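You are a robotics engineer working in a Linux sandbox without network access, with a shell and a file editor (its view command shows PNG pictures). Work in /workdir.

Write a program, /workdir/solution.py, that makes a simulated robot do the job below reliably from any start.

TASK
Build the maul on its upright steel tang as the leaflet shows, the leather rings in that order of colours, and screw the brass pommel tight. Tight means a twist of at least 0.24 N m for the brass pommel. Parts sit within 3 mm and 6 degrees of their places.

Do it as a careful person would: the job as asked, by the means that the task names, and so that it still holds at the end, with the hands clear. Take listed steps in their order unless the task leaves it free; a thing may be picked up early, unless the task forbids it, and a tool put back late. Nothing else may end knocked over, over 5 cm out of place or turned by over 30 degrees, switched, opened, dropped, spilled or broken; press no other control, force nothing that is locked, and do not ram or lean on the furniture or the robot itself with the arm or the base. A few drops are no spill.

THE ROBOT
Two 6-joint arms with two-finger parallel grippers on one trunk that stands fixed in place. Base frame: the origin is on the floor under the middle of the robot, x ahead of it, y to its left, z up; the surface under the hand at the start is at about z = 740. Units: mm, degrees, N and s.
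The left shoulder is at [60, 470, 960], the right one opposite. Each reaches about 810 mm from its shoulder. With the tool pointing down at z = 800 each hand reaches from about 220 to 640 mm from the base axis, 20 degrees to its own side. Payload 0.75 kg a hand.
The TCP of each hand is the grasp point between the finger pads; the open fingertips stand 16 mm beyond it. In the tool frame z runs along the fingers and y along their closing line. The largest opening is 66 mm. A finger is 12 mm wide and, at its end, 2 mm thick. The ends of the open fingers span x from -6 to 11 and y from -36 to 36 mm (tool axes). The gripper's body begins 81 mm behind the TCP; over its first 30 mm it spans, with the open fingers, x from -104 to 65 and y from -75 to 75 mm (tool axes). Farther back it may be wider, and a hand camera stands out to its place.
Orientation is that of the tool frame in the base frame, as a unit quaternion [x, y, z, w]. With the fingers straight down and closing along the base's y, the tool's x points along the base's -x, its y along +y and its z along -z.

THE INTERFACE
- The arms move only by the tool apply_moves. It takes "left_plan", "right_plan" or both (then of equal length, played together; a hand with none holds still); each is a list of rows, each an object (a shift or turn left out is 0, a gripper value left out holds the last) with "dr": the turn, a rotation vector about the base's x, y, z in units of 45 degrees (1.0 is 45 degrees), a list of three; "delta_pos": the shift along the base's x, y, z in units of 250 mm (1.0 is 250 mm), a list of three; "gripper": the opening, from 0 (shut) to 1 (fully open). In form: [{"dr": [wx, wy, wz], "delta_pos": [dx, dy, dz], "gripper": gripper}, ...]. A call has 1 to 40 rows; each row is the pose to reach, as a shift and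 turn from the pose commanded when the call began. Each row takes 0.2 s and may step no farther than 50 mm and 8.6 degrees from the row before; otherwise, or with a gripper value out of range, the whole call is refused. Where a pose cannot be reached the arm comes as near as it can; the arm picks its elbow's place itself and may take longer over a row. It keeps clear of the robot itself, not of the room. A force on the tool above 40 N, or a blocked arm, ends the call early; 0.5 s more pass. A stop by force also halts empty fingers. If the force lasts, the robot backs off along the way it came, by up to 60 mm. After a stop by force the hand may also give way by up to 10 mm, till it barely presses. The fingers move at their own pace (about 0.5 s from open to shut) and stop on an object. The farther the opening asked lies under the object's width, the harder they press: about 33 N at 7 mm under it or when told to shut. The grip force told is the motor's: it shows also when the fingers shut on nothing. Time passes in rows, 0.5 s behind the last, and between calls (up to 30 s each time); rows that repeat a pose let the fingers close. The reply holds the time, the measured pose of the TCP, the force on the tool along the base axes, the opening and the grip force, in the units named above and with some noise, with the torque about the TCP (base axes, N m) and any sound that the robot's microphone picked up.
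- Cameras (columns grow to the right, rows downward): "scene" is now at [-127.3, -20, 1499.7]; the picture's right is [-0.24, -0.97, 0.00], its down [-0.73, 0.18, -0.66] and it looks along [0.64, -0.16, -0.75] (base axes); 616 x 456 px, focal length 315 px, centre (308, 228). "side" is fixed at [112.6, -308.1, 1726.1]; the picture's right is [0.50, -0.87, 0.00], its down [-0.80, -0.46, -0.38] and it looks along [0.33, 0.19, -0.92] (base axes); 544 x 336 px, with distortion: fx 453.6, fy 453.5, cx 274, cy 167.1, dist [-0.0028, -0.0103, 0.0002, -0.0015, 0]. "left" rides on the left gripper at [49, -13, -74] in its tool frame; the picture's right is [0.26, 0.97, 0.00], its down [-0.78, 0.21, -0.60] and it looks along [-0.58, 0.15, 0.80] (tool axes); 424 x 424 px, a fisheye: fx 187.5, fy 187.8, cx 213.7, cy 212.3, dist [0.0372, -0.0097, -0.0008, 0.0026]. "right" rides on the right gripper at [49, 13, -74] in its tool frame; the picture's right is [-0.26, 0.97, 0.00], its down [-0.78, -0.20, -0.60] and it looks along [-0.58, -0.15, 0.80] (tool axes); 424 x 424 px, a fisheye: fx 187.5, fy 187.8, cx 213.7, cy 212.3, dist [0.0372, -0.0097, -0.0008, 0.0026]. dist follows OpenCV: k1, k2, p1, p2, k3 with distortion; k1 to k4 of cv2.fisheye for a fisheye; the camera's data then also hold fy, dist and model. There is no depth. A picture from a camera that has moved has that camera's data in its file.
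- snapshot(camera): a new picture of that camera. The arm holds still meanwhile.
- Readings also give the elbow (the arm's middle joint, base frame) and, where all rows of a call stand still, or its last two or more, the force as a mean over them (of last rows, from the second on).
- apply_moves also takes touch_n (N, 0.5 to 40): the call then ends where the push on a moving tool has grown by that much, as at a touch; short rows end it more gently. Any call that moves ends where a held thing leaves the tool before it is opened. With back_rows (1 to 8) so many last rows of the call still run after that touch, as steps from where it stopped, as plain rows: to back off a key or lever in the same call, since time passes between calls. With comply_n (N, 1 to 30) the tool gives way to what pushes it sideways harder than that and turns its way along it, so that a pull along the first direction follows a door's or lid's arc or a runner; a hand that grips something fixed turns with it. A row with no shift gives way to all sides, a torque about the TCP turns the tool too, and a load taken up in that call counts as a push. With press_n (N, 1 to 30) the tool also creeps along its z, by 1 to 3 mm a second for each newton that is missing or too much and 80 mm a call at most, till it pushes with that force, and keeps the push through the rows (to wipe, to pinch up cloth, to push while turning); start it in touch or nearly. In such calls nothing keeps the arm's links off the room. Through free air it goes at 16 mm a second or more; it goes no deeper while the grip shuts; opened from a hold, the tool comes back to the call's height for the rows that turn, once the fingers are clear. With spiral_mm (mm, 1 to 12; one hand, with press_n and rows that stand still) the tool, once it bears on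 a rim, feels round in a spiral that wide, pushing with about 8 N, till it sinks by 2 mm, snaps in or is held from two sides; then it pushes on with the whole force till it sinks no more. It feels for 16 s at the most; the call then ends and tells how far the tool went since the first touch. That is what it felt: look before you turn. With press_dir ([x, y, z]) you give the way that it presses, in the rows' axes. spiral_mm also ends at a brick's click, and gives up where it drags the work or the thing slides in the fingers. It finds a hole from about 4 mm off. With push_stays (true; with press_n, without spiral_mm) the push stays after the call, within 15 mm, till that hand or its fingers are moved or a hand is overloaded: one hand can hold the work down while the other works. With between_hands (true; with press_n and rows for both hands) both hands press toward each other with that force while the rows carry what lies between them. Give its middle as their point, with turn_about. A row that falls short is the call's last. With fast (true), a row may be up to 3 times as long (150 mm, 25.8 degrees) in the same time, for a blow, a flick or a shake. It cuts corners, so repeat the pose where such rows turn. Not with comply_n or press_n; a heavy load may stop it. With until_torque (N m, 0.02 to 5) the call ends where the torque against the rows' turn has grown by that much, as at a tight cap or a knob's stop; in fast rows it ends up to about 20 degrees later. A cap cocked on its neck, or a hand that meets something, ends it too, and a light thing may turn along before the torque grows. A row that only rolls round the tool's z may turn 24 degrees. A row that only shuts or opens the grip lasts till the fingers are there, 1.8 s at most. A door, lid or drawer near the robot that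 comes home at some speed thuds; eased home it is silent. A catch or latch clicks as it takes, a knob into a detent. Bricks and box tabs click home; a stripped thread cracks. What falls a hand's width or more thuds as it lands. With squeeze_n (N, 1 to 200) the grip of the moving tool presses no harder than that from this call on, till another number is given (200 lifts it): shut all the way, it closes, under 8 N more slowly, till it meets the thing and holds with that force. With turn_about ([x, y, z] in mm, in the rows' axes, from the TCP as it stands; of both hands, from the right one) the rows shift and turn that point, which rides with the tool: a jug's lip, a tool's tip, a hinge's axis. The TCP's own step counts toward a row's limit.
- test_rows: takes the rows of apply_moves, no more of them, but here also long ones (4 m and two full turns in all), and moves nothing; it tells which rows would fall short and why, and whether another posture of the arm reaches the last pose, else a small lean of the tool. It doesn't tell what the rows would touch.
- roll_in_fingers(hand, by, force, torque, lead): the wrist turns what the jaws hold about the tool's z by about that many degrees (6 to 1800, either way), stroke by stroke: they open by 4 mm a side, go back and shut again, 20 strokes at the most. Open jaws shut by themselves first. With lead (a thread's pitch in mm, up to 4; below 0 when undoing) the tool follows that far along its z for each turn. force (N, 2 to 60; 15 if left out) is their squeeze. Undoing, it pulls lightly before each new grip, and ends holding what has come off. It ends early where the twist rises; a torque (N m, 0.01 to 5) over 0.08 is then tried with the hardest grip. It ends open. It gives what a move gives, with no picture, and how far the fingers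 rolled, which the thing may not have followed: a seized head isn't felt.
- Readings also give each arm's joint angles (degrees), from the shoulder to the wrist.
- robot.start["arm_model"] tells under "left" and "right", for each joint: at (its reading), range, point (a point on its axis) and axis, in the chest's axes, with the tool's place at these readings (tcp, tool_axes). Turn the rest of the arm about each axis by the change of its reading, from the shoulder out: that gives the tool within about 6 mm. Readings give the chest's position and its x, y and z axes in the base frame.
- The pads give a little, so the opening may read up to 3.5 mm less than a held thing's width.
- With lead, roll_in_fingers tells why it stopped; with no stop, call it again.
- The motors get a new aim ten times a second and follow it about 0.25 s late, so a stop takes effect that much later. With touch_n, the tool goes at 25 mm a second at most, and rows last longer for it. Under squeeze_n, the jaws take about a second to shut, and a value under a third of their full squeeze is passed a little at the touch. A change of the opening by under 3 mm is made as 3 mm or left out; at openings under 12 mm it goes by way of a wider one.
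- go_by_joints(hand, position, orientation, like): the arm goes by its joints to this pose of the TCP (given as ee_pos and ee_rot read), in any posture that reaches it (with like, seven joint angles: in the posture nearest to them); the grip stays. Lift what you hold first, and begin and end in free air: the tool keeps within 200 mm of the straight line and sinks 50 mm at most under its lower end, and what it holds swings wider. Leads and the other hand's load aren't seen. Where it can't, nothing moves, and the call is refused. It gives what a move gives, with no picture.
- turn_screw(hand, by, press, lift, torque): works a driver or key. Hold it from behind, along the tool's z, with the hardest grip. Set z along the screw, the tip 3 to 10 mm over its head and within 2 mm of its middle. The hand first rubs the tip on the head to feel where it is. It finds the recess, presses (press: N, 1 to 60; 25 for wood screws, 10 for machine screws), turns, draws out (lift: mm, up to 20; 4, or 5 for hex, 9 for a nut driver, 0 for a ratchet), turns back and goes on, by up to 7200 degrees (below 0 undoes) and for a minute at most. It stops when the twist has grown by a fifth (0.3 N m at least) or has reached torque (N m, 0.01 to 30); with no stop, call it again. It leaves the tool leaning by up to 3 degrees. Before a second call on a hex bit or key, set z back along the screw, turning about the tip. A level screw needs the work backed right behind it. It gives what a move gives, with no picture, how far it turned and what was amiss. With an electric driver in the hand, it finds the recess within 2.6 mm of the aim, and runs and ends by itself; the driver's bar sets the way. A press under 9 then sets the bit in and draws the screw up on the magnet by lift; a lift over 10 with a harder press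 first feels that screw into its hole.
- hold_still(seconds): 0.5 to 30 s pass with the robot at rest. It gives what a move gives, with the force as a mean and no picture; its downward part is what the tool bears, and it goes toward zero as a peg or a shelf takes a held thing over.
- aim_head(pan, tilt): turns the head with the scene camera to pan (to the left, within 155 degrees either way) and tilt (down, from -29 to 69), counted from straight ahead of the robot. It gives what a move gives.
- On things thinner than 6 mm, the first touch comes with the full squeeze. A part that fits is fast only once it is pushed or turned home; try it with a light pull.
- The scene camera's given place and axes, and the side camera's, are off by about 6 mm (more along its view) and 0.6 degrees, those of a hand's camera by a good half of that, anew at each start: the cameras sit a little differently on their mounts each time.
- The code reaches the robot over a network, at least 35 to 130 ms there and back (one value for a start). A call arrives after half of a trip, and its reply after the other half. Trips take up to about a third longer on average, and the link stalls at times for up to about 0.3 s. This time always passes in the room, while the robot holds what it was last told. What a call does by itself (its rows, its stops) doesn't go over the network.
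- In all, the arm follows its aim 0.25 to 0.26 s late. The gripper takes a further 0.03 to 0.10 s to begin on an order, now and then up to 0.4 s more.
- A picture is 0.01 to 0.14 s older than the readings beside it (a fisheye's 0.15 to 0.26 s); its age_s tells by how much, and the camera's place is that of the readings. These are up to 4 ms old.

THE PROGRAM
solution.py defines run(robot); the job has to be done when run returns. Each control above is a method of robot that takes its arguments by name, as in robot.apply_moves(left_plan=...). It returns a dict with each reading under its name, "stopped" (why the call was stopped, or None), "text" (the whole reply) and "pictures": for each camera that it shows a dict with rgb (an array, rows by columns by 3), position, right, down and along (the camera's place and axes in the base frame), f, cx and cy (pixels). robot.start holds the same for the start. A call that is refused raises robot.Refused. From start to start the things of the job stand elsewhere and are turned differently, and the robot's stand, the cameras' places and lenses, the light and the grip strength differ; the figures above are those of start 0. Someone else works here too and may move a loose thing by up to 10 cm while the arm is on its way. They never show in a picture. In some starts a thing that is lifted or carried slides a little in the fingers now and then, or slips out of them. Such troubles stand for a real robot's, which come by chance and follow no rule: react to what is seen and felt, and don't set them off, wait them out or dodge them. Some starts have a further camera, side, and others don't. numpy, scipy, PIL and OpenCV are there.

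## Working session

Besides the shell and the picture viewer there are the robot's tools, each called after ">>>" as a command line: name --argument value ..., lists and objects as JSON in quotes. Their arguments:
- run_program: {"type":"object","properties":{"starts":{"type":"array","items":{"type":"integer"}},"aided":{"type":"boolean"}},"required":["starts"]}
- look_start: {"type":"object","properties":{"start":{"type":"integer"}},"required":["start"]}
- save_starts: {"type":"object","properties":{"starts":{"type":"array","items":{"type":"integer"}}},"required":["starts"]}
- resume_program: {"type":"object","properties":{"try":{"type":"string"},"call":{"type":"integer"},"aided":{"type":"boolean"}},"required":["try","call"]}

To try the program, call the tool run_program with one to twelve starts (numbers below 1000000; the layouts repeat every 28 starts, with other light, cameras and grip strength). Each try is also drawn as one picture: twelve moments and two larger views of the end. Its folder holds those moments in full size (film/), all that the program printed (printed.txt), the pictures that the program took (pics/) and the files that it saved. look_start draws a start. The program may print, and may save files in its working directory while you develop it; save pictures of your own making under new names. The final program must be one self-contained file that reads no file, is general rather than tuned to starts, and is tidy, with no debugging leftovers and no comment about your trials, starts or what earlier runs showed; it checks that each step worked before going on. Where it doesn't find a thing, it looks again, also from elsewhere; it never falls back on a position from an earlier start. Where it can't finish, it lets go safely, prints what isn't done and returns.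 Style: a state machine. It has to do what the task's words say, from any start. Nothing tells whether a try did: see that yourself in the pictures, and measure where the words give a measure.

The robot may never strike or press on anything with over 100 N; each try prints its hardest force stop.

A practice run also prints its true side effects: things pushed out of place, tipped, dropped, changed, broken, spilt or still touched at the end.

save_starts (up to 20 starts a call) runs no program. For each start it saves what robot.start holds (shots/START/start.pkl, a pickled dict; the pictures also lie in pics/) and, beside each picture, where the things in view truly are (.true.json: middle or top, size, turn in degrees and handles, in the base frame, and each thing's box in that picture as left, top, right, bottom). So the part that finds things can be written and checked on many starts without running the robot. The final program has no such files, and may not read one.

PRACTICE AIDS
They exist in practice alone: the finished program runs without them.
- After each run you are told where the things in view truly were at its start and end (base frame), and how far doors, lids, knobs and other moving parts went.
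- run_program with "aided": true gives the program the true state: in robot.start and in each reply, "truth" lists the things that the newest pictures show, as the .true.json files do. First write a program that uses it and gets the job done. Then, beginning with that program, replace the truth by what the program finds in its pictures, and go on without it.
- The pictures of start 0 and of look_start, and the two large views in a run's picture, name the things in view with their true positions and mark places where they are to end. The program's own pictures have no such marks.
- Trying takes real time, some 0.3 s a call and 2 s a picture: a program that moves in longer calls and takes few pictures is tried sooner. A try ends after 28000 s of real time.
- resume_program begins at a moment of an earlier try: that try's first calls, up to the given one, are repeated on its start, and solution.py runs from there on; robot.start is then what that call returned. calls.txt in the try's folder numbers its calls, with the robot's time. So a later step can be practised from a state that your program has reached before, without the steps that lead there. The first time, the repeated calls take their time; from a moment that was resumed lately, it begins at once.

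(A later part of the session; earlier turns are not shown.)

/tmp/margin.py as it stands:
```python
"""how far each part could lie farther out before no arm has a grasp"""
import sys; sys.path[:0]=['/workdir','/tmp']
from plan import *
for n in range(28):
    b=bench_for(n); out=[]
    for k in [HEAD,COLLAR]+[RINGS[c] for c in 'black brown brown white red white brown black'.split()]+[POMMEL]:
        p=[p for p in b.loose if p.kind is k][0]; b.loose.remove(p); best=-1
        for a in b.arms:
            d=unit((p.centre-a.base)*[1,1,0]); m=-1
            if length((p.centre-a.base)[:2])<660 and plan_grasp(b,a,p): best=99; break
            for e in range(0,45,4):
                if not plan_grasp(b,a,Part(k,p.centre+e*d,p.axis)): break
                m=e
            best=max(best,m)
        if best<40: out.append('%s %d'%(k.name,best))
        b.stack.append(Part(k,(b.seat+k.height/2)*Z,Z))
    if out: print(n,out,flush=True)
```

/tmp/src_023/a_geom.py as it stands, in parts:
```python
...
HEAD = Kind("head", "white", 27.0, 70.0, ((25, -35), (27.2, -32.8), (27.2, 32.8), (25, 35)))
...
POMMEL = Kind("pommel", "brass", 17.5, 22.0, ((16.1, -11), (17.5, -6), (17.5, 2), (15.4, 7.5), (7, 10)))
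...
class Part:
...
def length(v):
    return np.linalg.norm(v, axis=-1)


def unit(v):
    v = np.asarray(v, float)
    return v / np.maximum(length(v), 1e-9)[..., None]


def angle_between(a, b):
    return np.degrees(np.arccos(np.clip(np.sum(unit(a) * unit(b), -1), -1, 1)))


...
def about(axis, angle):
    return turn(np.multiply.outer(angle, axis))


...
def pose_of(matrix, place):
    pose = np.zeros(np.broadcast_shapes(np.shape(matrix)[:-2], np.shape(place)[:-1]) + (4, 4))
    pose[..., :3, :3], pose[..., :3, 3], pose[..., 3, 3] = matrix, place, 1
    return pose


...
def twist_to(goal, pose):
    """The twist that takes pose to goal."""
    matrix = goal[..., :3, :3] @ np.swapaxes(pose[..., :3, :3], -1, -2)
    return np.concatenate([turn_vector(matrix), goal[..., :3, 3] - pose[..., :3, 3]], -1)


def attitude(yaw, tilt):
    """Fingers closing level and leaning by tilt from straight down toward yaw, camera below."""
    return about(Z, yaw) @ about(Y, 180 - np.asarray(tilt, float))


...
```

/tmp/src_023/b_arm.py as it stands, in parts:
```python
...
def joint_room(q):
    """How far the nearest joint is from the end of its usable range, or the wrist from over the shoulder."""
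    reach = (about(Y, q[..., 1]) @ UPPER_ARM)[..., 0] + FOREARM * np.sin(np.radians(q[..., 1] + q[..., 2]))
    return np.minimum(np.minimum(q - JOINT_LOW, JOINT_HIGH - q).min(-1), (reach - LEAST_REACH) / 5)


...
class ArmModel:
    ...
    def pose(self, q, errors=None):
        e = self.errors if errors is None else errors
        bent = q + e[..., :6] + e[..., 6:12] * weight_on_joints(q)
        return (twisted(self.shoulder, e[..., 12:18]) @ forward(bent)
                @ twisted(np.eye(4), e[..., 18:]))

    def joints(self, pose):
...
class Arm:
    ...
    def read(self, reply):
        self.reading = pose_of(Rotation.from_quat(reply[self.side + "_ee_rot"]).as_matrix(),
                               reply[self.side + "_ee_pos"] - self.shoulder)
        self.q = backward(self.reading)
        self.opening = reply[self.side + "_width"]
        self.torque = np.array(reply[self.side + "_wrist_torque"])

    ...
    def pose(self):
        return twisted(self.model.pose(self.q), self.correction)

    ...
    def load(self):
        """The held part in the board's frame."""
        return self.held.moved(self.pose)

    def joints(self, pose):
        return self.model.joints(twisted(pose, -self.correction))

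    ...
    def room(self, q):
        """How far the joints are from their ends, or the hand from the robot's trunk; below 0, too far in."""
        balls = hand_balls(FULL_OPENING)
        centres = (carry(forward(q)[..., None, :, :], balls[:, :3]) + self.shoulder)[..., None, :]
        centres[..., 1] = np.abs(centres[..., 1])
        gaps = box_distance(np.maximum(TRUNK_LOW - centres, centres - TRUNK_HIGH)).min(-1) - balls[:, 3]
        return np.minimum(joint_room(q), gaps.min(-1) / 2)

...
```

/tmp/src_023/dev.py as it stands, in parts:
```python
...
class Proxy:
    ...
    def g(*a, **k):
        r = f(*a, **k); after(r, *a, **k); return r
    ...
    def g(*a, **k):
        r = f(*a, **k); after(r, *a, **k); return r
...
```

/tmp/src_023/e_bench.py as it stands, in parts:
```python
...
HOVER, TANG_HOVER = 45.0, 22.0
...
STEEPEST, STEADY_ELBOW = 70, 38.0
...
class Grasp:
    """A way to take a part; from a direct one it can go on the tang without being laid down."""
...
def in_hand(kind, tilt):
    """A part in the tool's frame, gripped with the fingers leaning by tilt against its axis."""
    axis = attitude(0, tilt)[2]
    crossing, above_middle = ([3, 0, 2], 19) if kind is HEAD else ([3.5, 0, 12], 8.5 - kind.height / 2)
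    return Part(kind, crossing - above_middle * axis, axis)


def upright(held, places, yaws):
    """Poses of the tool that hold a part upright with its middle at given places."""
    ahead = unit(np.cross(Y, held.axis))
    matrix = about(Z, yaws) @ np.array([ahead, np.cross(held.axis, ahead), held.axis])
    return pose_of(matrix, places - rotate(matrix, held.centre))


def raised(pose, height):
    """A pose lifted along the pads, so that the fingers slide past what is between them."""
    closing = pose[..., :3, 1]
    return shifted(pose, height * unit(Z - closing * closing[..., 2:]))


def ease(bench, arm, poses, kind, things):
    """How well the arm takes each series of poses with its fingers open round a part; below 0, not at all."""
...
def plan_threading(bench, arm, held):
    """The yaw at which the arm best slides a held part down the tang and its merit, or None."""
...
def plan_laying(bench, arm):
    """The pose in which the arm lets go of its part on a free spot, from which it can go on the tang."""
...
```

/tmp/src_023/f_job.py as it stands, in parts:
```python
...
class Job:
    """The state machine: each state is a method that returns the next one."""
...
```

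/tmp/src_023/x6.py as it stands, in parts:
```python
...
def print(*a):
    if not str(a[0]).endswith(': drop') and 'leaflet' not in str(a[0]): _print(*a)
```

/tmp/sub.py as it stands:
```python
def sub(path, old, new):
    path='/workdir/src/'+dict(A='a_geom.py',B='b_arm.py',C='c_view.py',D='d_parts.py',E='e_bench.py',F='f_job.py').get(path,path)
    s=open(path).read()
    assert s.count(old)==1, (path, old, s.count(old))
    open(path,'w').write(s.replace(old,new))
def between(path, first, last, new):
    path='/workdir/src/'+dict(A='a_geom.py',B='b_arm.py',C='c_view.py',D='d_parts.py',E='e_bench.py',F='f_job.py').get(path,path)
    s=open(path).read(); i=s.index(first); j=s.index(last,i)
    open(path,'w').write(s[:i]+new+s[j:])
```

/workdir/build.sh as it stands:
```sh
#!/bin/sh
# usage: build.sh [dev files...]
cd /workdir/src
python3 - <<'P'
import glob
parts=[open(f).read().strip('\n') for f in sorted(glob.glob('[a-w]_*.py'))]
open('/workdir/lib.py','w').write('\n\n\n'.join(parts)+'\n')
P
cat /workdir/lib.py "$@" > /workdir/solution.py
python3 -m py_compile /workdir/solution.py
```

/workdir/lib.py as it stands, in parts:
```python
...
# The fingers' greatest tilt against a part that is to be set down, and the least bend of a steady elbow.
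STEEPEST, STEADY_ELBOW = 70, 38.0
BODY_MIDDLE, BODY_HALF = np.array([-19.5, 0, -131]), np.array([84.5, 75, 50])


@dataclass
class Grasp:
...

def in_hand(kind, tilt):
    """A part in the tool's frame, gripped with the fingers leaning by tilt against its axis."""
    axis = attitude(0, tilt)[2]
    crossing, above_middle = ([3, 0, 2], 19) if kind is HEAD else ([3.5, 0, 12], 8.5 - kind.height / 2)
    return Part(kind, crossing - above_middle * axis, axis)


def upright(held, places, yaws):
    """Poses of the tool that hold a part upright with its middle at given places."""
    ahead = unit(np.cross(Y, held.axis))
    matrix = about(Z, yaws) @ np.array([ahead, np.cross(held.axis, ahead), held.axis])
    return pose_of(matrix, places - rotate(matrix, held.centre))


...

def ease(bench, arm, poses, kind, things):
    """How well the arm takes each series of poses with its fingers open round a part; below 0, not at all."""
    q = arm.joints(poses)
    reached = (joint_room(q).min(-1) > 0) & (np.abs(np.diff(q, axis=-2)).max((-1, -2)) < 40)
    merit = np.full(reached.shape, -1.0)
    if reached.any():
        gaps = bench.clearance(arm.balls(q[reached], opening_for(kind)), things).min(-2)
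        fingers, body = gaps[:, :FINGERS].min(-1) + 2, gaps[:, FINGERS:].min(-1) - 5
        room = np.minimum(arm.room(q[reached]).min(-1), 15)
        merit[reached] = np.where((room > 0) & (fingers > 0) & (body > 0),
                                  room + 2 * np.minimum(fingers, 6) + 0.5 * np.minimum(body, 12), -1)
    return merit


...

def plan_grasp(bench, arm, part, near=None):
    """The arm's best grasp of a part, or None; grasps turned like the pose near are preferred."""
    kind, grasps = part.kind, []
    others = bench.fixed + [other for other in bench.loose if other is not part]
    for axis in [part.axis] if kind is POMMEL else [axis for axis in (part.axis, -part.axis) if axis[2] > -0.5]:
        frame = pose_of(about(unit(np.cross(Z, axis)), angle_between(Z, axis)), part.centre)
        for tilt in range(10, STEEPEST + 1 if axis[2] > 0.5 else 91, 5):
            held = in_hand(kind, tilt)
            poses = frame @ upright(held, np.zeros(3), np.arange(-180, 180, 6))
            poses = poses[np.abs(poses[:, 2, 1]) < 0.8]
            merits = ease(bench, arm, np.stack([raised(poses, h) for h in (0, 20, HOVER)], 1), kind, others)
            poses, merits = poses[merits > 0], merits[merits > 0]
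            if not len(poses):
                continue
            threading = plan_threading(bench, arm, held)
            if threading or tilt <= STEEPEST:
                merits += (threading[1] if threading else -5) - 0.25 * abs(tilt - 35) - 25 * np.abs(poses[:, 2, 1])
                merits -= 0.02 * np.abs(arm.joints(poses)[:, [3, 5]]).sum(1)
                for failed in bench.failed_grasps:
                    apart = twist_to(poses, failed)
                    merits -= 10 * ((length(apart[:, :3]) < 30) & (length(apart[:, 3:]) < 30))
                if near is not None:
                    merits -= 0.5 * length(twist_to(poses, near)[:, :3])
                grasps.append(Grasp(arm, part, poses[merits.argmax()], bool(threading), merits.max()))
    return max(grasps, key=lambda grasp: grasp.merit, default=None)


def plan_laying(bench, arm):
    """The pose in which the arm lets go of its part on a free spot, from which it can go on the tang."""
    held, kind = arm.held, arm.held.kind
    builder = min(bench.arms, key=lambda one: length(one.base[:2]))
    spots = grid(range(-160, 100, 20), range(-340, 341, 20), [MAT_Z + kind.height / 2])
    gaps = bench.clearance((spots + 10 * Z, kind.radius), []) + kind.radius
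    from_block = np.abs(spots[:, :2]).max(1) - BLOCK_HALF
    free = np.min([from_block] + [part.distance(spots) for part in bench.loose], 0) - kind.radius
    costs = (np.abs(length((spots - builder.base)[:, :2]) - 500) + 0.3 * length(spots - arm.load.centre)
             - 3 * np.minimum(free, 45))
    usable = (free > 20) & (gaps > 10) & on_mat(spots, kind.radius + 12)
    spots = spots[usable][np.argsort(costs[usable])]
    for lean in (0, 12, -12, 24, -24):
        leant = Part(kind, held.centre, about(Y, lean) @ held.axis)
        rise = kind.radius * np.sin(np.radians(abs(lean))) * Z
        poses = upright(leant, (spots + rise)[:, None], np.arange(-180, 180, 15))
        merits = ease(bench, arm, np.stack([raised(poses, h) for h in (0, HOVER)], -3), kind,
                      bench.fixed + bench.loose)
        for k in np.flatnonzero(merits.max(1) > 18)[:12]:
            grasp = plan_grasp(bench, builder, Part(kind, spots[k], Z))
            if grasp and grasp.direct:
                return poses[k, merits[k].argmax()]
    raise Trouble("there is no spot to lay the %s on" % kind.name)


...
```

```bash
cd /workdir; export OMP_NUM_THREADS=1 OPENBLAS_NUM_THREADS=1; PYTHONPATH=/tmp python3 - <<'E'
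from sub import *
sub('E','''STEEPEST, STEADY_ELBOW = 70, 38.0
''','''STEEPEST, STEADY_ELBOW = 70, 38.0
# For a part at the end of the reach: how far short of its middle the fingertips may pinch it,
# and how far the joints may then go beyond their usable range.
SHORTFALLS, STRAIN = (3, 6, 9, 12), 1.5
''')
between('E','def in_hand(kind, tilt):','def upright(','''def in_hand(kind, tilt, shortfall=0):
    """A part in the tool's frame, gripped with the fingers leaning by tilt against its axis."""
    ahead, _, axis = attitude(0, tilt)
    crossing, above_middle = ([3, 0, 2], 19) if kind is HEAD else ([3.5, 0, 12], 8.5 - kind.height / 2)
    return Part(kind, crossing - above_middle * axis + shortfall * ahead, axis)


''')
sub('E','def ease(bench, arm, poses, kind, things):','def ease(bench, arm, poses, kind, things, strain=0.0):')
sub('E','reached = (joint_room(q).min(-1) > 0) &','reached = (joint_room(q).min(-1) > -strain) &')
sub('E','room = np.minimum(arm.room(q[reached]).min(-1), 15)','room = np.minimum(arm.room(q[reached]).min(-1) + strain, 15)')
between('E','def plan_grasp(','def plan_laying(','''def grasps_of(bench, arm, part, shortfall, near):
    """The arm's best grasp of a part for each tilt; grasps turned like the pose near are preferred."""
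    kind = part.kind
    others = bench.fixed + [other for other in bench.loose if other is not part]
    for axis in [part.axis] if kind is POMMEL else [axis for axis in (part.axis, -part.axis) if axis[2] > -0.5]:
        frame = pose_of(about(unit(np.cross(Z, axis)), angle_between(Z, axis)), part.centre)
        for tilt in range(10, STEEPEST + 1 if axis[2] > 0.5 else 91, 5):
            held = in_hand(kind, tilt, shortfall)
            poses = frame @ upright(held, np.zeros(3), np.arange(-180, 180, 6))
            poses = poses[np.abs(poses[:, 2, 1]) < 0.8]
            merits = ease(bench, arm, np.stack([raised(poses, h) for h in (0, 20, HOVER)], 1), kind, others,
                          STRAIN if shortfall else 0)
            poses, merits = poses[merits > 0], merits[merits > 0]
            if not len(poses):
                continue
            threading = None if shortfall else plan_threading(bench, arm, held)
            if threading or tilt <= STEEPEST:
                merits += (threading[1] if threading else -5) - 0.25 * abs(tilt - 35) - 25 * np.abs(poses[:, 2, 1])
                merits -= 0.02 * np.abs(arm.joints(poses)[:, [3, 5]]).sum(1) + 10 * shortfall
                for failed in bench.failed_grasps:
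                    apart = twist_to(poses, failed)
                    merits -= 10 * ((length(apart[:, :3]) < 30) & (length(apart[:, 3:]) < 30))
                if near is not None:
                    merits -= 0.5 * length(twist_to(poses, near)[:, :3])
                yield Grasp(arm, part, poses[merits.argmax()], bool(threading), merits.max())


def plan_grasp(bench, arm, part, near=None):
    """The arm's best grasp of a part or, failing that, its fullest pinch; else None."""
    for shortfall in (0, *SHORTFALLS):
        grasps = list(grasps_of(bench, arm, part, shortfall, near))
        if grasps:
            return max(grasps, key=lambda grasp: grasp.merit)
    return None


''')
sub('E','''            grasp = plan_grasp(bench, builder, Part(kind, spots[k], Z))
            if grasp and grasp.direct:
''','''            if any(grasp.direct for grasp in grasps_of(bench, builder, Part(kind, spots[k], Z), 0, None)):
''')
sub('E','def grasps_of(bench, arm, part, shortfall, near):','def grasps_of(bench, arm, part, shortfall=0, near=None):')
sub('E','Part(kind, spots[k], Z), 0, None))','Part(kind, spots[k], Z)))')
E
sh build.sh dev.py; python3 /tmp/off.py 12 9; sed -i 's/for n in range(28):/for n in (9,17):/' /tmp/margin.py; python3 /tmp/margin.py; python3 /tmp/p101.py | tail -17 | cut -c1-200 | head -8; cat src/x6.py
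```

```text
9 [(-0.7, 1.0, ['collar:short3']), (-1.0, -1.2, ['collar:short3']), (-0.9, 1.2, ['collar:short3']), (-1.4, -0.2, ['collar:short3']), (-1.1, -1.2, ['collar:short3'])]
0 of 12
9 ['collar 20']
17 ['pommel 36']
  90  17/-121  14/-    12/-     6/-   -22/-   -26/-   -114/-     -/-     -/-     -/-     -/-  
  70  11/-     6/-   -22/-   -53/-     -/-     -/-     -/-     -/-     -/-     -/-     -/-  
  50 -121/-   -126/-     -/-     -/-     -/-     -/-     -/-     -/-     -/-     -/-     -/-  
  30   -/-     -/-     -/-     -/-     -/-     -/-     -/-     -/-     -/-     -/-     -/-  
  10   -/-     -/-     -/-     -/-     -/-     -/-     -/-     -/-     -/-     -/-     -/-  
 -10   -/-     -/-     -/-     -/-     -/-     -/-     -/-     -/-     -/-     -/-91   -/-  
 -30   -/-     -/-     -/-     -/-     -/-     -/-     -/-     -/-     -/37    -/-     -/-  
 -50   -/44    -/44    -/41    -/-22   -/-50   -/49    -/54    -/46    -/-89   -/-     -/-  


# ============ practice only: let parts fall at random moments of their way, to try the recovery
MOST_MISHAPS = 40; MOST_SWEEPS = 1; CAP[0] = 2200
_send = Arm.send; _JOB = []; _DROPPED = {}
_init = Job.__init__
def _i(s, robot):
    _init(s, robot); _JOB[:] = [s]; _DROPPED.clear(); s.rng = np.random.default_rng(int(abs(robot.start['left_ee_pos'][0]) * 10 + abs(robot.start['right_ee_pos'][1]) * 1000))
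Job.__init__ = _i
def send(s, aims, opening=None, **options):
    job = _JOB[0]; k = len(job.bench.stack)
    if s.held and opening is None and len(aims) > 7 and k not in _DROPPED and length(s.load.centre[:2]) > 20:
        far = length(carry(s.model.pose(aims), s.held.centre)[:, :2]) > 40
        if far[2:-2].sum() == 0: return _send(s, aims, opening, **options)
        n = int(job.rng.choice(np.flatnonzero(far[2:-2])[-(6 if k < 2 else 99):]) + 1); _DROPPED[k] = 1
        full = in_rows(np.vstack([s.aim, aims[:n + 2]]))[:36]
        rows = [{"dr": (t[:3] / 45).tolist(), "delta_pos": (t[3:] / 250).tolist()} for t in twist_to(forward(full), forward(s.aim))]
        rows[-2]['gripper'] = min(1, (s.opening + 8) / 66)
        rows += [dict(rows[-1]), dict(rows[-1], gripper=0), dict(rows[-1]), dict(rows[-1])]
        r = s.robot.apply_moves(**{s.side + '_plan': rows}); s.read(r); s.aim = full[-1].copy()
        before = P.truth
        say('   DROP', s.held.kind.name, 'from', s.load.centre)
        note('drop', kind=s.held.kind.name, at=s.load.centre)
        raise Trouble('drop')
    return _send(s, aims, opening, **options)
Arm.send = send
def _end(s):
    s.tight = True; return s.finish
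_end.__name__ = 'reach_pommel'; Job.reach_pommel = _end
_print = print
def print(*a):
    if not str(a[0]).endswith(': drop') and 'leaflet' not in str(a[0]): _print(*a)
```

```bash
cd /workdir; export OMP_NUM_THREADS=1 OPENBLAS_NUM_THREADS=1; cat > src/x7.py <<'E'


# ============ practice only: pinch every part short of its middle once, to see whether that holds
CAP[0] = 2200
_JOB = []; _DONE = set(); _init = Job.__init__
def _i(s, robot):
    _init(s, robot); _JOB[:] = [s]; _DONE.clear()
Job.__init__ = _i
_plan = plan_grasp
def plan_grasp(bench, arm, part, near=None):
    k = len(bench.stack)
    if k in _DONE or k == 1 and _plan(bench, arm, part, near) and _plan(bench, arm, part, near).merit < -5: return _plan(bench, arm, part, near)
    found = list(grasps_of(bench, arm, part, (12, 12, 12, 9, 12, 6, 12, 9, 12, 12, 12)[k], near))
    steep = [g for g in found if angle_between(g.pose[:3, 2], -Z) > 43]
    return max(steep or found, key=lambda g: g.merit, default=None)
_pick = Job.pick
def pick(s):
    _DONE.add(len(s.bench.stack)); r = _pick(s)
    return r
Job.pick = pick
def _end(s):
    s.tight = True; s.twists = [0]; return s.finish
_end.__name__ = 'reach_pommel'; Job.reach_pommel = _end
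E
sh build.sh dev.py x7.py; timeout 500 python3 fake.py 9 | tail -3
```

```text
The leaflet's rings: black, brown, brown, white, red, white, brown, black
Done: the maul is built and its pommel is tight at 0.00 N m.
calls 488 time 734 cpu 45
```

>>> run_program --starts '[121,65,45]' --aided true

```text
start 121: the program ran to its end; ended at 873 s after 506 calls; force stops 0; side effects: none; picture: runs/024_start121/film.png
truly, at the start (base frame, mm): maul head middle [648.0, -121.0, 787.0], turned -131.0 degrees; brass collar middle [650.0, 38.0, 757.0], turned 1.0 degrees; leather grip ring middle [541.0, 242.0, 758.0], turned -90.0 degrees; leather grip ring middle [431.0, -1.0, 758.0], turned -90.0 degrees; leather grip ring middle [423.0, -145.0, 758.0], turned 87.0 degrees; leather grip ring middle [496.0, -378.0, 758.0], turned 103.0 degrees; leather grip ring middle [401.0, 155.0, 758.0], turned 129.0 degrees; leather grip ring middle [588.0, 159.0, 758.0], turned 97.0 degrees; leather grip ring middle [422.0, -66.0, 758.0], turned -39.0 degrees; leather grip ring middle [491.0, -138.0, 758.0], turned 110.0 degrees; brass pommel middle [624.0, -341.0, 763.0], turned -7.0 degrees; spare grip ring middle [541.0, -158.0, 758.0], turned -90.0 degrees; spare grip ring middle [541.0, 102.0, 758.0], turned -90.0 degrees; maul tang middle [566.0, -28.0, 853.0], turned -90.0 degrees; maul board middle [531.0, -28.0, 750.0], turned -90.0 degrees
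truly, at the end (base frame, mm): maul head middle [566.0, -28.0, 799.0], turned -140.0 degrees; brass collar middle [566.0, -28.0, 839.0], turned -78.0 degrees; leather grip ring middle [565.0, -28.0, 934.0], turned -56.0 degrees; leather grip ring middle [566.0, -28.0, 862.0], turned -68.0 degrees; leather grip ring middle [566.0, -28.0, 874.0], turned -179.0 degrees; leather grip ring middle [566.0, -28.0, 910.0], turned -105.0 degrees; leather grip ring middle [566.0, -28.0, 898.0], turned -37.0 degrees; leather grip ring middle [566.0, -28.0, 886.0], turned 127.0 degrees; leather grip ring middle [566.0, -28.0, 922.0], turned 67.0 degrees; leather grip ring middle [566.0, -28.0, 850.0], turned -164.0 degrees; brass pommel middle [566.0, -28.0, 958.0], turned -95.0 degrees
The leaflet's rings: black, brown, brown, white, red, white, brown, black
pick: the black ring is not in the fingers
pick: the brown ring is not in the fingers
pick: the red ring is not in the fingers
pick: the brown ring is not in the fingers
lay_down: the left arm was stopped: stopped in row 8 (left hand): the held thing left the tool; the commanded pose is now the measured one
Done: the maul is built and its pommel is tight at 0.00 N m.
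calls 506 time 873 cpu 66

start 65: the program ran to its end; ended at 955 s after 529 calls; force stops 0; side effects: none; picture: runs/024_start65/film.png
truly, at the start (base frame, mm): maul head middle [648.0, -121.0, 787.0], turned -131.0 degrees; brass collar middle [650.0, 38.0, 757.0], turned 1.0 degrees; leather grip ring middle [541.0, 242.0, 758.0], turned -90.0 degrees; leather grip ring middle [431.0, -1.0, 758.0], turned -90.0 degrees; leather grip ring middle [423.0, -145.0, 758.0], turned 87.0 degrees; leather grip ring middle [496.0, -378.0, 758.0], turned 103.0 degrees; leather grip ring middle [401.0, 155.0, 758.0], turned 129.0 degrees; leather grip ring middle [588.0, 159.0, 758.0], turned 97.0 degrees; leather grip ring middle [422.0, -66.0, 758.0], turned -39.0 degrees; leather grip ring middle [491.0, -138.0, 758.0], turned 110.0 degrees; brass pommel middle [624.0, -341.0, 763.0], turned -7.0 degrees; spare grip ring middle [541.0, 102.0, 758.0], turned -90.0 degrees; maul tang middle [566.0, -28.0, 853.0], turned -90.0 degrees; maul board middle [531.0, -28.0, 750.0], turned -90.0 degrees; spare grip ring middle [541.0, -158.0, 758.0], turned -90.0 degrees
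truly, at the end (base frame, mm): maul head middle [567.0, -27.0, 799.0], turned -127.0 degrees; brass collar middle [566.0, -28.0, 839.0], turned 62.0 degrees; leather grip ring middle [566.0, -27.0, 850.0], turned 2.0 degrees; leather grip ring middle [566.0, -28.0, 862.0], turned -68.0 degrees; leather grip ring middle [566.0, -28.0, 922.0], turned -158.0 degrees; leather grip ring middle [566.0, -28.0, 910.0], turned -116.0 degrees; leather grip ring middle [566.0, -27.0, 898.0], turned 75.0 degrees; leather grip ring middle [566.0, -27.0, 886.0], turned 155.0 degrees; leather grip ring middle [566.0, -27.0, 874.0], turned -22.0 degrees; leather grip ring middle [566.0, -28.0, 934.0], turned -164.0 degrees; brass pommel middle [566.0, -28.0, 958.0], turned 94.0 degrees
The leaflet's rings: black, brown, brown, white, red, white, brown, black
pick: the brown ring is not in the fingers
pick: the red ring is not in the fingers
pick: the brown ring is not in the fingers
pick: the black ring is not in the fingers
Done: the maul is built and its pommel is tight at 0.00 N m.
calls 529 time 954 cpu 68

start 45: the program ran to its end; ended at 946 s after 539 calls; force stops 0; side effects: none; picture: runs/024_start45/film.png
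truly, at the start (base frame, mm): maul head middle [677.0, 187.0, 787.0], turned 10.0 degrees; brass collar middle [637.0, -388.0, 757.0], turned -150.0 degrees; leather grip ring middle [541.0, 192.0, 758.0], turned -90.0 degrees; leather grip ring middle [592.0, 35.0, 758.0], turned -62.0 degrees; leather grip ring middle [410.0, 162.0, 758.0], turned 115.0 degrees; leather grip ring middle [568.0, -384.0, 758.0], turned 148.0 degrees; leather grip ring middle [427.0, -3.0, 758.0], turned 63.0 degrees; leather grip ring middle [377.0, 107.0, 758.0], turned 112.0 degrees; leather grip ring middle [397.0, -178.0, 758.0], turned 79.0 degrees; leather grip ring middle [482.0, -426.0, 758.0], turned -106.0 degrees; brass pommel middle [659.0, -117.0, 763.0], turned -116.0 degrees; spare grip ring middle [541.0, 52.0, 758.0], turned -90.0 degrees; maul tang middle [566.0, -78.0, 853.0], turned -90.0 degrees; spare grip ring middle [541.0, -208.0, 758.0], turned -90.0 degrees; maul board middle [531.0, -78.0, 750.0], turned -90.0 degrees
truly, at the end (base frame, mm): maul head middle [567.0, -77.0, 799.0], turned -127.0 degrees; brass collar middle [566.0, -77.0, 839.0], turned 180.0 degrees; leather grip ring middle [566.0, -78.0, 934.0], turned -94.0 degrees; leather grip ring middle [565.0, -77.0, 922.0], turned -126.0 degrees; leather grip ring middle [566.0, -77.0, 862.0], turned 135.0 degrees; leather grip ring middle [566.0, -77.0, 910.0], turned -9.0 degrees; leather grip ring middle [565.0, -77.0, 898.0], turned 83.0 degrees; leather grip ring middle [566.0, -77.0, 886.0], turned -60.0 degrees; leather grip ring middle [566.0, -77.0, 874.0], turned -147.0 degrees; leather grip ring middle [566.0, -77.0, 850.0], turned 180.0 degrees; brass pommel middle [566.0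, -77.0, 958.0], turned 98.0 degrees
The leaflet's rings: black, brown, brown, white, red, white, brown, black
pick: the collar is not in the fingers
pick: the black ring is not in the fingers
pick: the brown ring is not in the fingers
pick: the black ring is not in the fingers
Done: the maul is built and its pommel is tight at 0.00 N m.
calls 539 time 946 cpu 75
```

```bash
cd /workdir; export OMP_NUM_THREADS=1 OPENBLAS_NUM_THREADS=1; cat > /tmp/pin.py <<'E'
import sys,glob; sys.path[:0]=['/workdir','/tmp']
from logs import *
for d in sorted(glob.glob('/workdir/runs/'+sys.argv[1]+'_*')):
    T=open(d+'/trace.txt').read().split('\n'); print(d[-12:])
    for i,l in enumerate(T):
        if l.startswith('pick') and 'relay' in l and float(l.split('merit')[1].split()[0])<0:
            w=l.split('] ',1)[1].split(); print('  ',w[0],w[1][:6],'merit',l.split('merit')[1].split()[0],'tilt',l.split()[-1],end=' | ')
            for m in T[i+1:i+7]:
                if m.startswith(('   width','   !!','   >>')): print(m.strip()[:48],end=' | ')
                if m.startswith('   held'): print('held', m.split('] ')[1][:9] if ']' in m else m, m.split('tilt')[-1][:30],end=' | ')
                if m.startswith(('approach','recover','choose')): break
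            print()
E
python3 /tmp/pin.py 024
```

```text
024_start121
   right head merit -96.43 tilt 45 | width 52.80 held [ 9.9 -0.  23.6] | held 1 s0.60 e  1 change [ 0.6 -0.3  1.1] | held 1 s0.79 e  1 change [-0.3 -0.4  1.2] | 
   left collar merit -22.61 tilt 45 | width 42.80 held [ 4.5  0.  16.8] | held 1 s0.99 e  1 change [-0.3  0.7 -0.6] | held 1 s0.97 e  0 change [ 0.6  0.  -0.9] | 
   right black merit -98.22 tilt 44 | !! Trouble('the black ring is not in the fingers | 
   left brown merit -68.03 tilt 45 | !! Trouble('the brown ring is not in the fingers | 
   right brown merit -97.96 tilt 44 | width 28.00 held [-3.8 -0.  21.3] | held 1 s1.00 e  0 change [ 0.1 -0.3 -0. ] | held 1 s0.89 e  1 change [ 0.3  0.  -0.1] | 
   left white merit -38.03 tilt 44 | width 29.60 held [ 1.1  0.  18. ] | held 1 s0.92 e  1 change [0.3 0.7 1.1] | held 0 s1.01 e  0 change [0.5 0.  1.2] | 
   left red merit -98.00 tilt 44 | !! Trouble('the red ring is not in the fingers') | 
   right white merit -68.37 tilt 44 | width 28.80 held [-1.5 -0.  21. ] | held 0 s0.98 e  0 change [-0.6  0.5 -0. ] | held 0 s1.00 e  0 change [-0.7  0.2  0. ] | 
   right brown merit -98.22 tilt 44 | !! Trouble('the brown ring is not in the fingers | 
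   left black merit -98.04 tilt 45 | width 28.00 held [-3.4 -0.  22.2] | held 1 s0.96 e  0 change [-0.2 -0.3  0.1] | >> call 414 apply_moves stopped in row 8 (left h | !! Trouble('the left arm was stopped: stopped in | 
   right pommel merit -98.18 tilt 44 | width 30.00 held [-7.1 -0.  18.6] | held 0 s0.97 e  1 change [ 0.1 -0.3  0.1] | held 1 s0.96 e  2 change [-0.1  0.3  0.1] | 
/024_start45
   left head merit -96.77 tilt 45 | width 51.80 held [ 9.3  0.  24.5] | held 1 s0.53 e  1 change [0.2 0.4 0.5] | held 0 s0.70 e  0 change [0.3 0.5 0.7] | 
   right collar merit -98.11 tilt 45 | !! Trouble('the collar is not in the fingers') | 
   left black merit -98.40 tilt 44 | !! Trouble('the black ring is not in the fingers | 
   left brown merit -68.41 tilt 45 | width 28.60 held [-1.6 -0.  20.3] | held 2 s0.79 e  0 change [ 0.4 -0.5  0.3] | held 2 s0.93 e  2 change [0.5 0.3 0.2] | 
   right brown merit -97.98 tilt 45 | width 28.50 held [-3.4 -0.  21.5] | held 5 s0.97 e  0 change [-0.5  0.3 -1.2] | held 2 s0.98 e  4 change [ 0.2 -0.1 -0.1] | 
   right white merit -38.39 tilt 44 | width 28.60 held [ 2.  -0.  17.1] | held 2 s1.00 e  2 change [0.2 0.3 0.9] | held 0 s0.99 e  1 change [ 0.  -0.3  0.6] | 
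   left red merit -98.11 tilt 44 | width 28.50 held [-2.  -0.  22.8] | held 1 s0.94 e  1 change [ 0.8 -0.1  0.5] | held 2 s0.83 e  0 change [-0.1  0.9  0.2] | 
   right white merit -68.06 tilt 44 | width 29.80 held [-0.4 -0.  19.8] | held 1 s0.97 e  0 change [0.5 0.1 0.3] | held 0 s0.95 e  1 change [-0.3 -0.5  0.2] | 
   left brown merit -101.36 tilt 45 | !! Trouble('the brown ring is not in the fingers | 
   left black merit -98.28 tilt 44 | !! Trouble('the black ring is not in the fingers | 
   right pommel merit -101.63 tilt 45 | width 33.30 held [-6.3  0.  18.1] | held 1 s0.94 e  2 change [-0.  -0.3  0.1] | held 1 s0.93 e  3 change [-0.5  0.2  0.3] | 
/024_start65
   right head merit -96.47 tilt 45 | width 52.40 held [ 6.2  0.  24. ] | held 1 s0.72 e  1 change [-0.2 -0.3  0.3] | held 1 s0.81 e  2 change [ 0.3 -0.9  0.4] | 
   left collar merit -25.32 tilt 45 | width 42.10 held [ 4.6 -0.  15.6] | held 2 s0.98 e  2 change [0.5 0.1 0.1] | held 1 s1.00 e  1 change [ 0.2  0.3 -0.1] | 
   left black merit -98.23 tilt 45 | width 28.10 held [-3.1  0.  21.5] | held 1 s0.93 e  0 change [0.  0.1 0.5] | held 1 s0.85 e  1 change [ 0.  -0.2  0.2] | 
   left brown merit -68.35 tilt 44 | width 29.70 held [-0.8  0.  19.8] | held 0 s0.85 e  0 change [ 0.4 -0.3 -0.1] | held 2 s0.67 e  0 change [ 0.1  0.2 -0.1] | 
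   left brown merit -97.69 tilt 44 | !! Trouble('the brown ring is not in the fingers | 
   left white merit -37.81 tilt 44 | width 30.60 held [ 2.4 -0.  18. ] | held 2 s0.96 e  2 change [ 0.4 -0.4  0.4] | held 1 s0.86 e  1 change [ 0.4 -0.   0.5] | 
   left red merit -98.26 tilt 44 | !! Trouble('the red ring is not in the fingers') | 
   right white merit -68.29 tilt 44 | width 28.50 held [-1.8 -0.  20.8] | held 1 s0.98 e  0 change [-0.3  0.   0.1] | held 1 s0.98 e  1 change [-0.5 -0.1  0.1] | 
   right brown merit -98.17 tilt 44 | !! Trouble('the brown ring is not in the fingers | 
   right black merit -98.03 tilt 44 | !! Trouble('the black ring is not in the fingers | 
   right pommel merit -98.06 tilt 44 | width 33.10 held [-6.   0.  18.6] | held 4 s0.91 e  0 change [ 0.2 -0.2  0.3] | held 2 s0.96 e  4 change [ 0.3 -0.1  0.1] | 
```

```bash
cd /workdir; python3 - <<'E'
from PIL import Image, ImageDraw
import glob,json,numpy as np
def near(run,xy,lo=40,n=6):
    out=[]
    for f in sorted(glob.glob('/workdir/runs/%s/pics/*.png'%run)):
        j=json.load(open(f[:-3]+'json')); k=int(f.split('/')[-1][:3])
        if k>lo and j['position'][2]<880 and np.hypot(j['position'][0]-xy[0],j['position'][1]-xy[1])<125: out.append(f)
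    return out[:n]
rows=[near('023_start116',(603,-557)),near('023_start114',(541,192),120),near('023_start114',(539,-156),120)]
W=Image.new('RGB',(6*240,3*240))
for r,fs in enumerate(rows):
  for i,f in enumerate(fs):
    im=Image.open(f).resize((240,240)); ImageDraw.Draw(im).text((2,2),f.split('/')[-3][-3:]+' '+f.split('/')[-1],fill=(255,255,0)); W.paste(im,(i*240,r*240))
W.save('/workdir/v/a.png')
E
```

```text
(no output)
```

View /workdir/v/a.png

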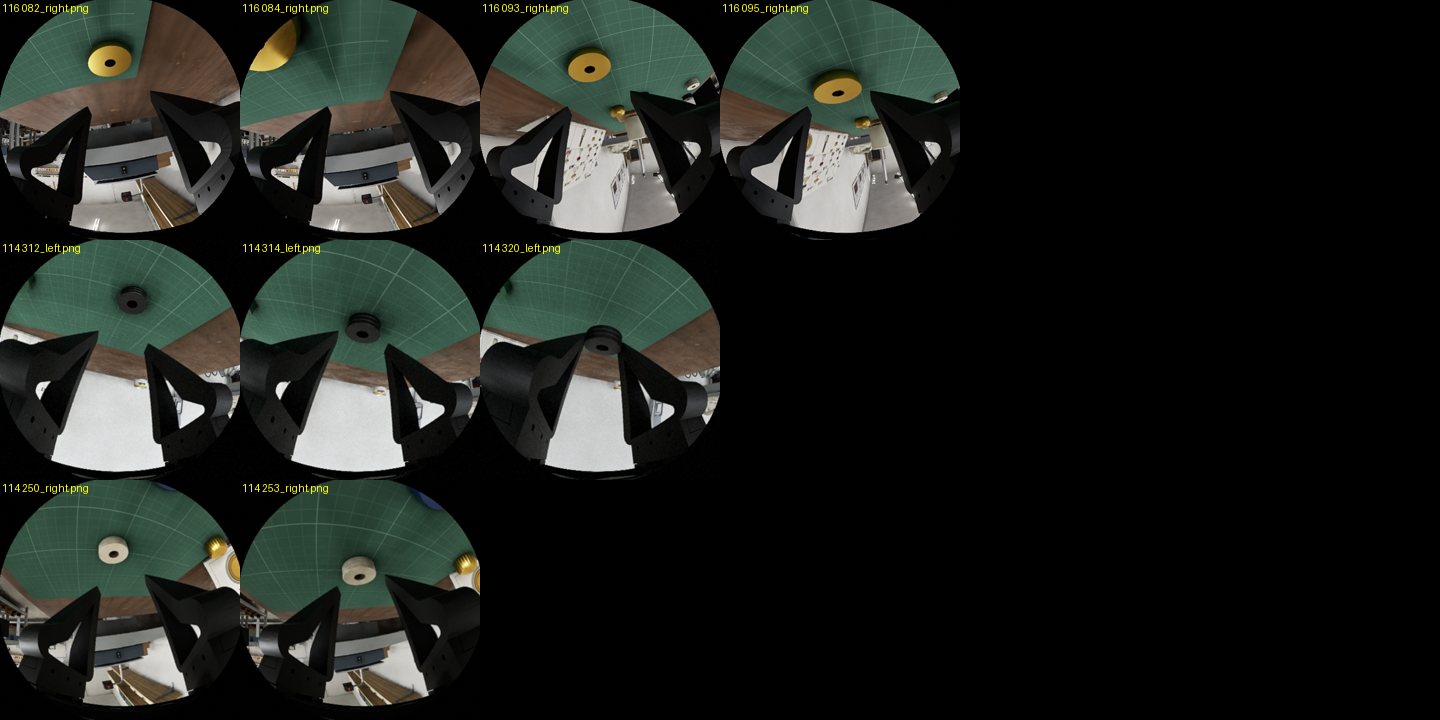

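```bash
cd /workdir; export OMP_NUM_THREADS=1 OPENBLAS_NUM_THREADS=1; sh build.sh; cp -r src /tmp/src_025; cp solution.py /tmp/solution_025.py; wc -l solution.py; awk 'length>120' solution.py; grep -c "practice\|truth" solution.py
```

```text
1937 solution.py
0
```

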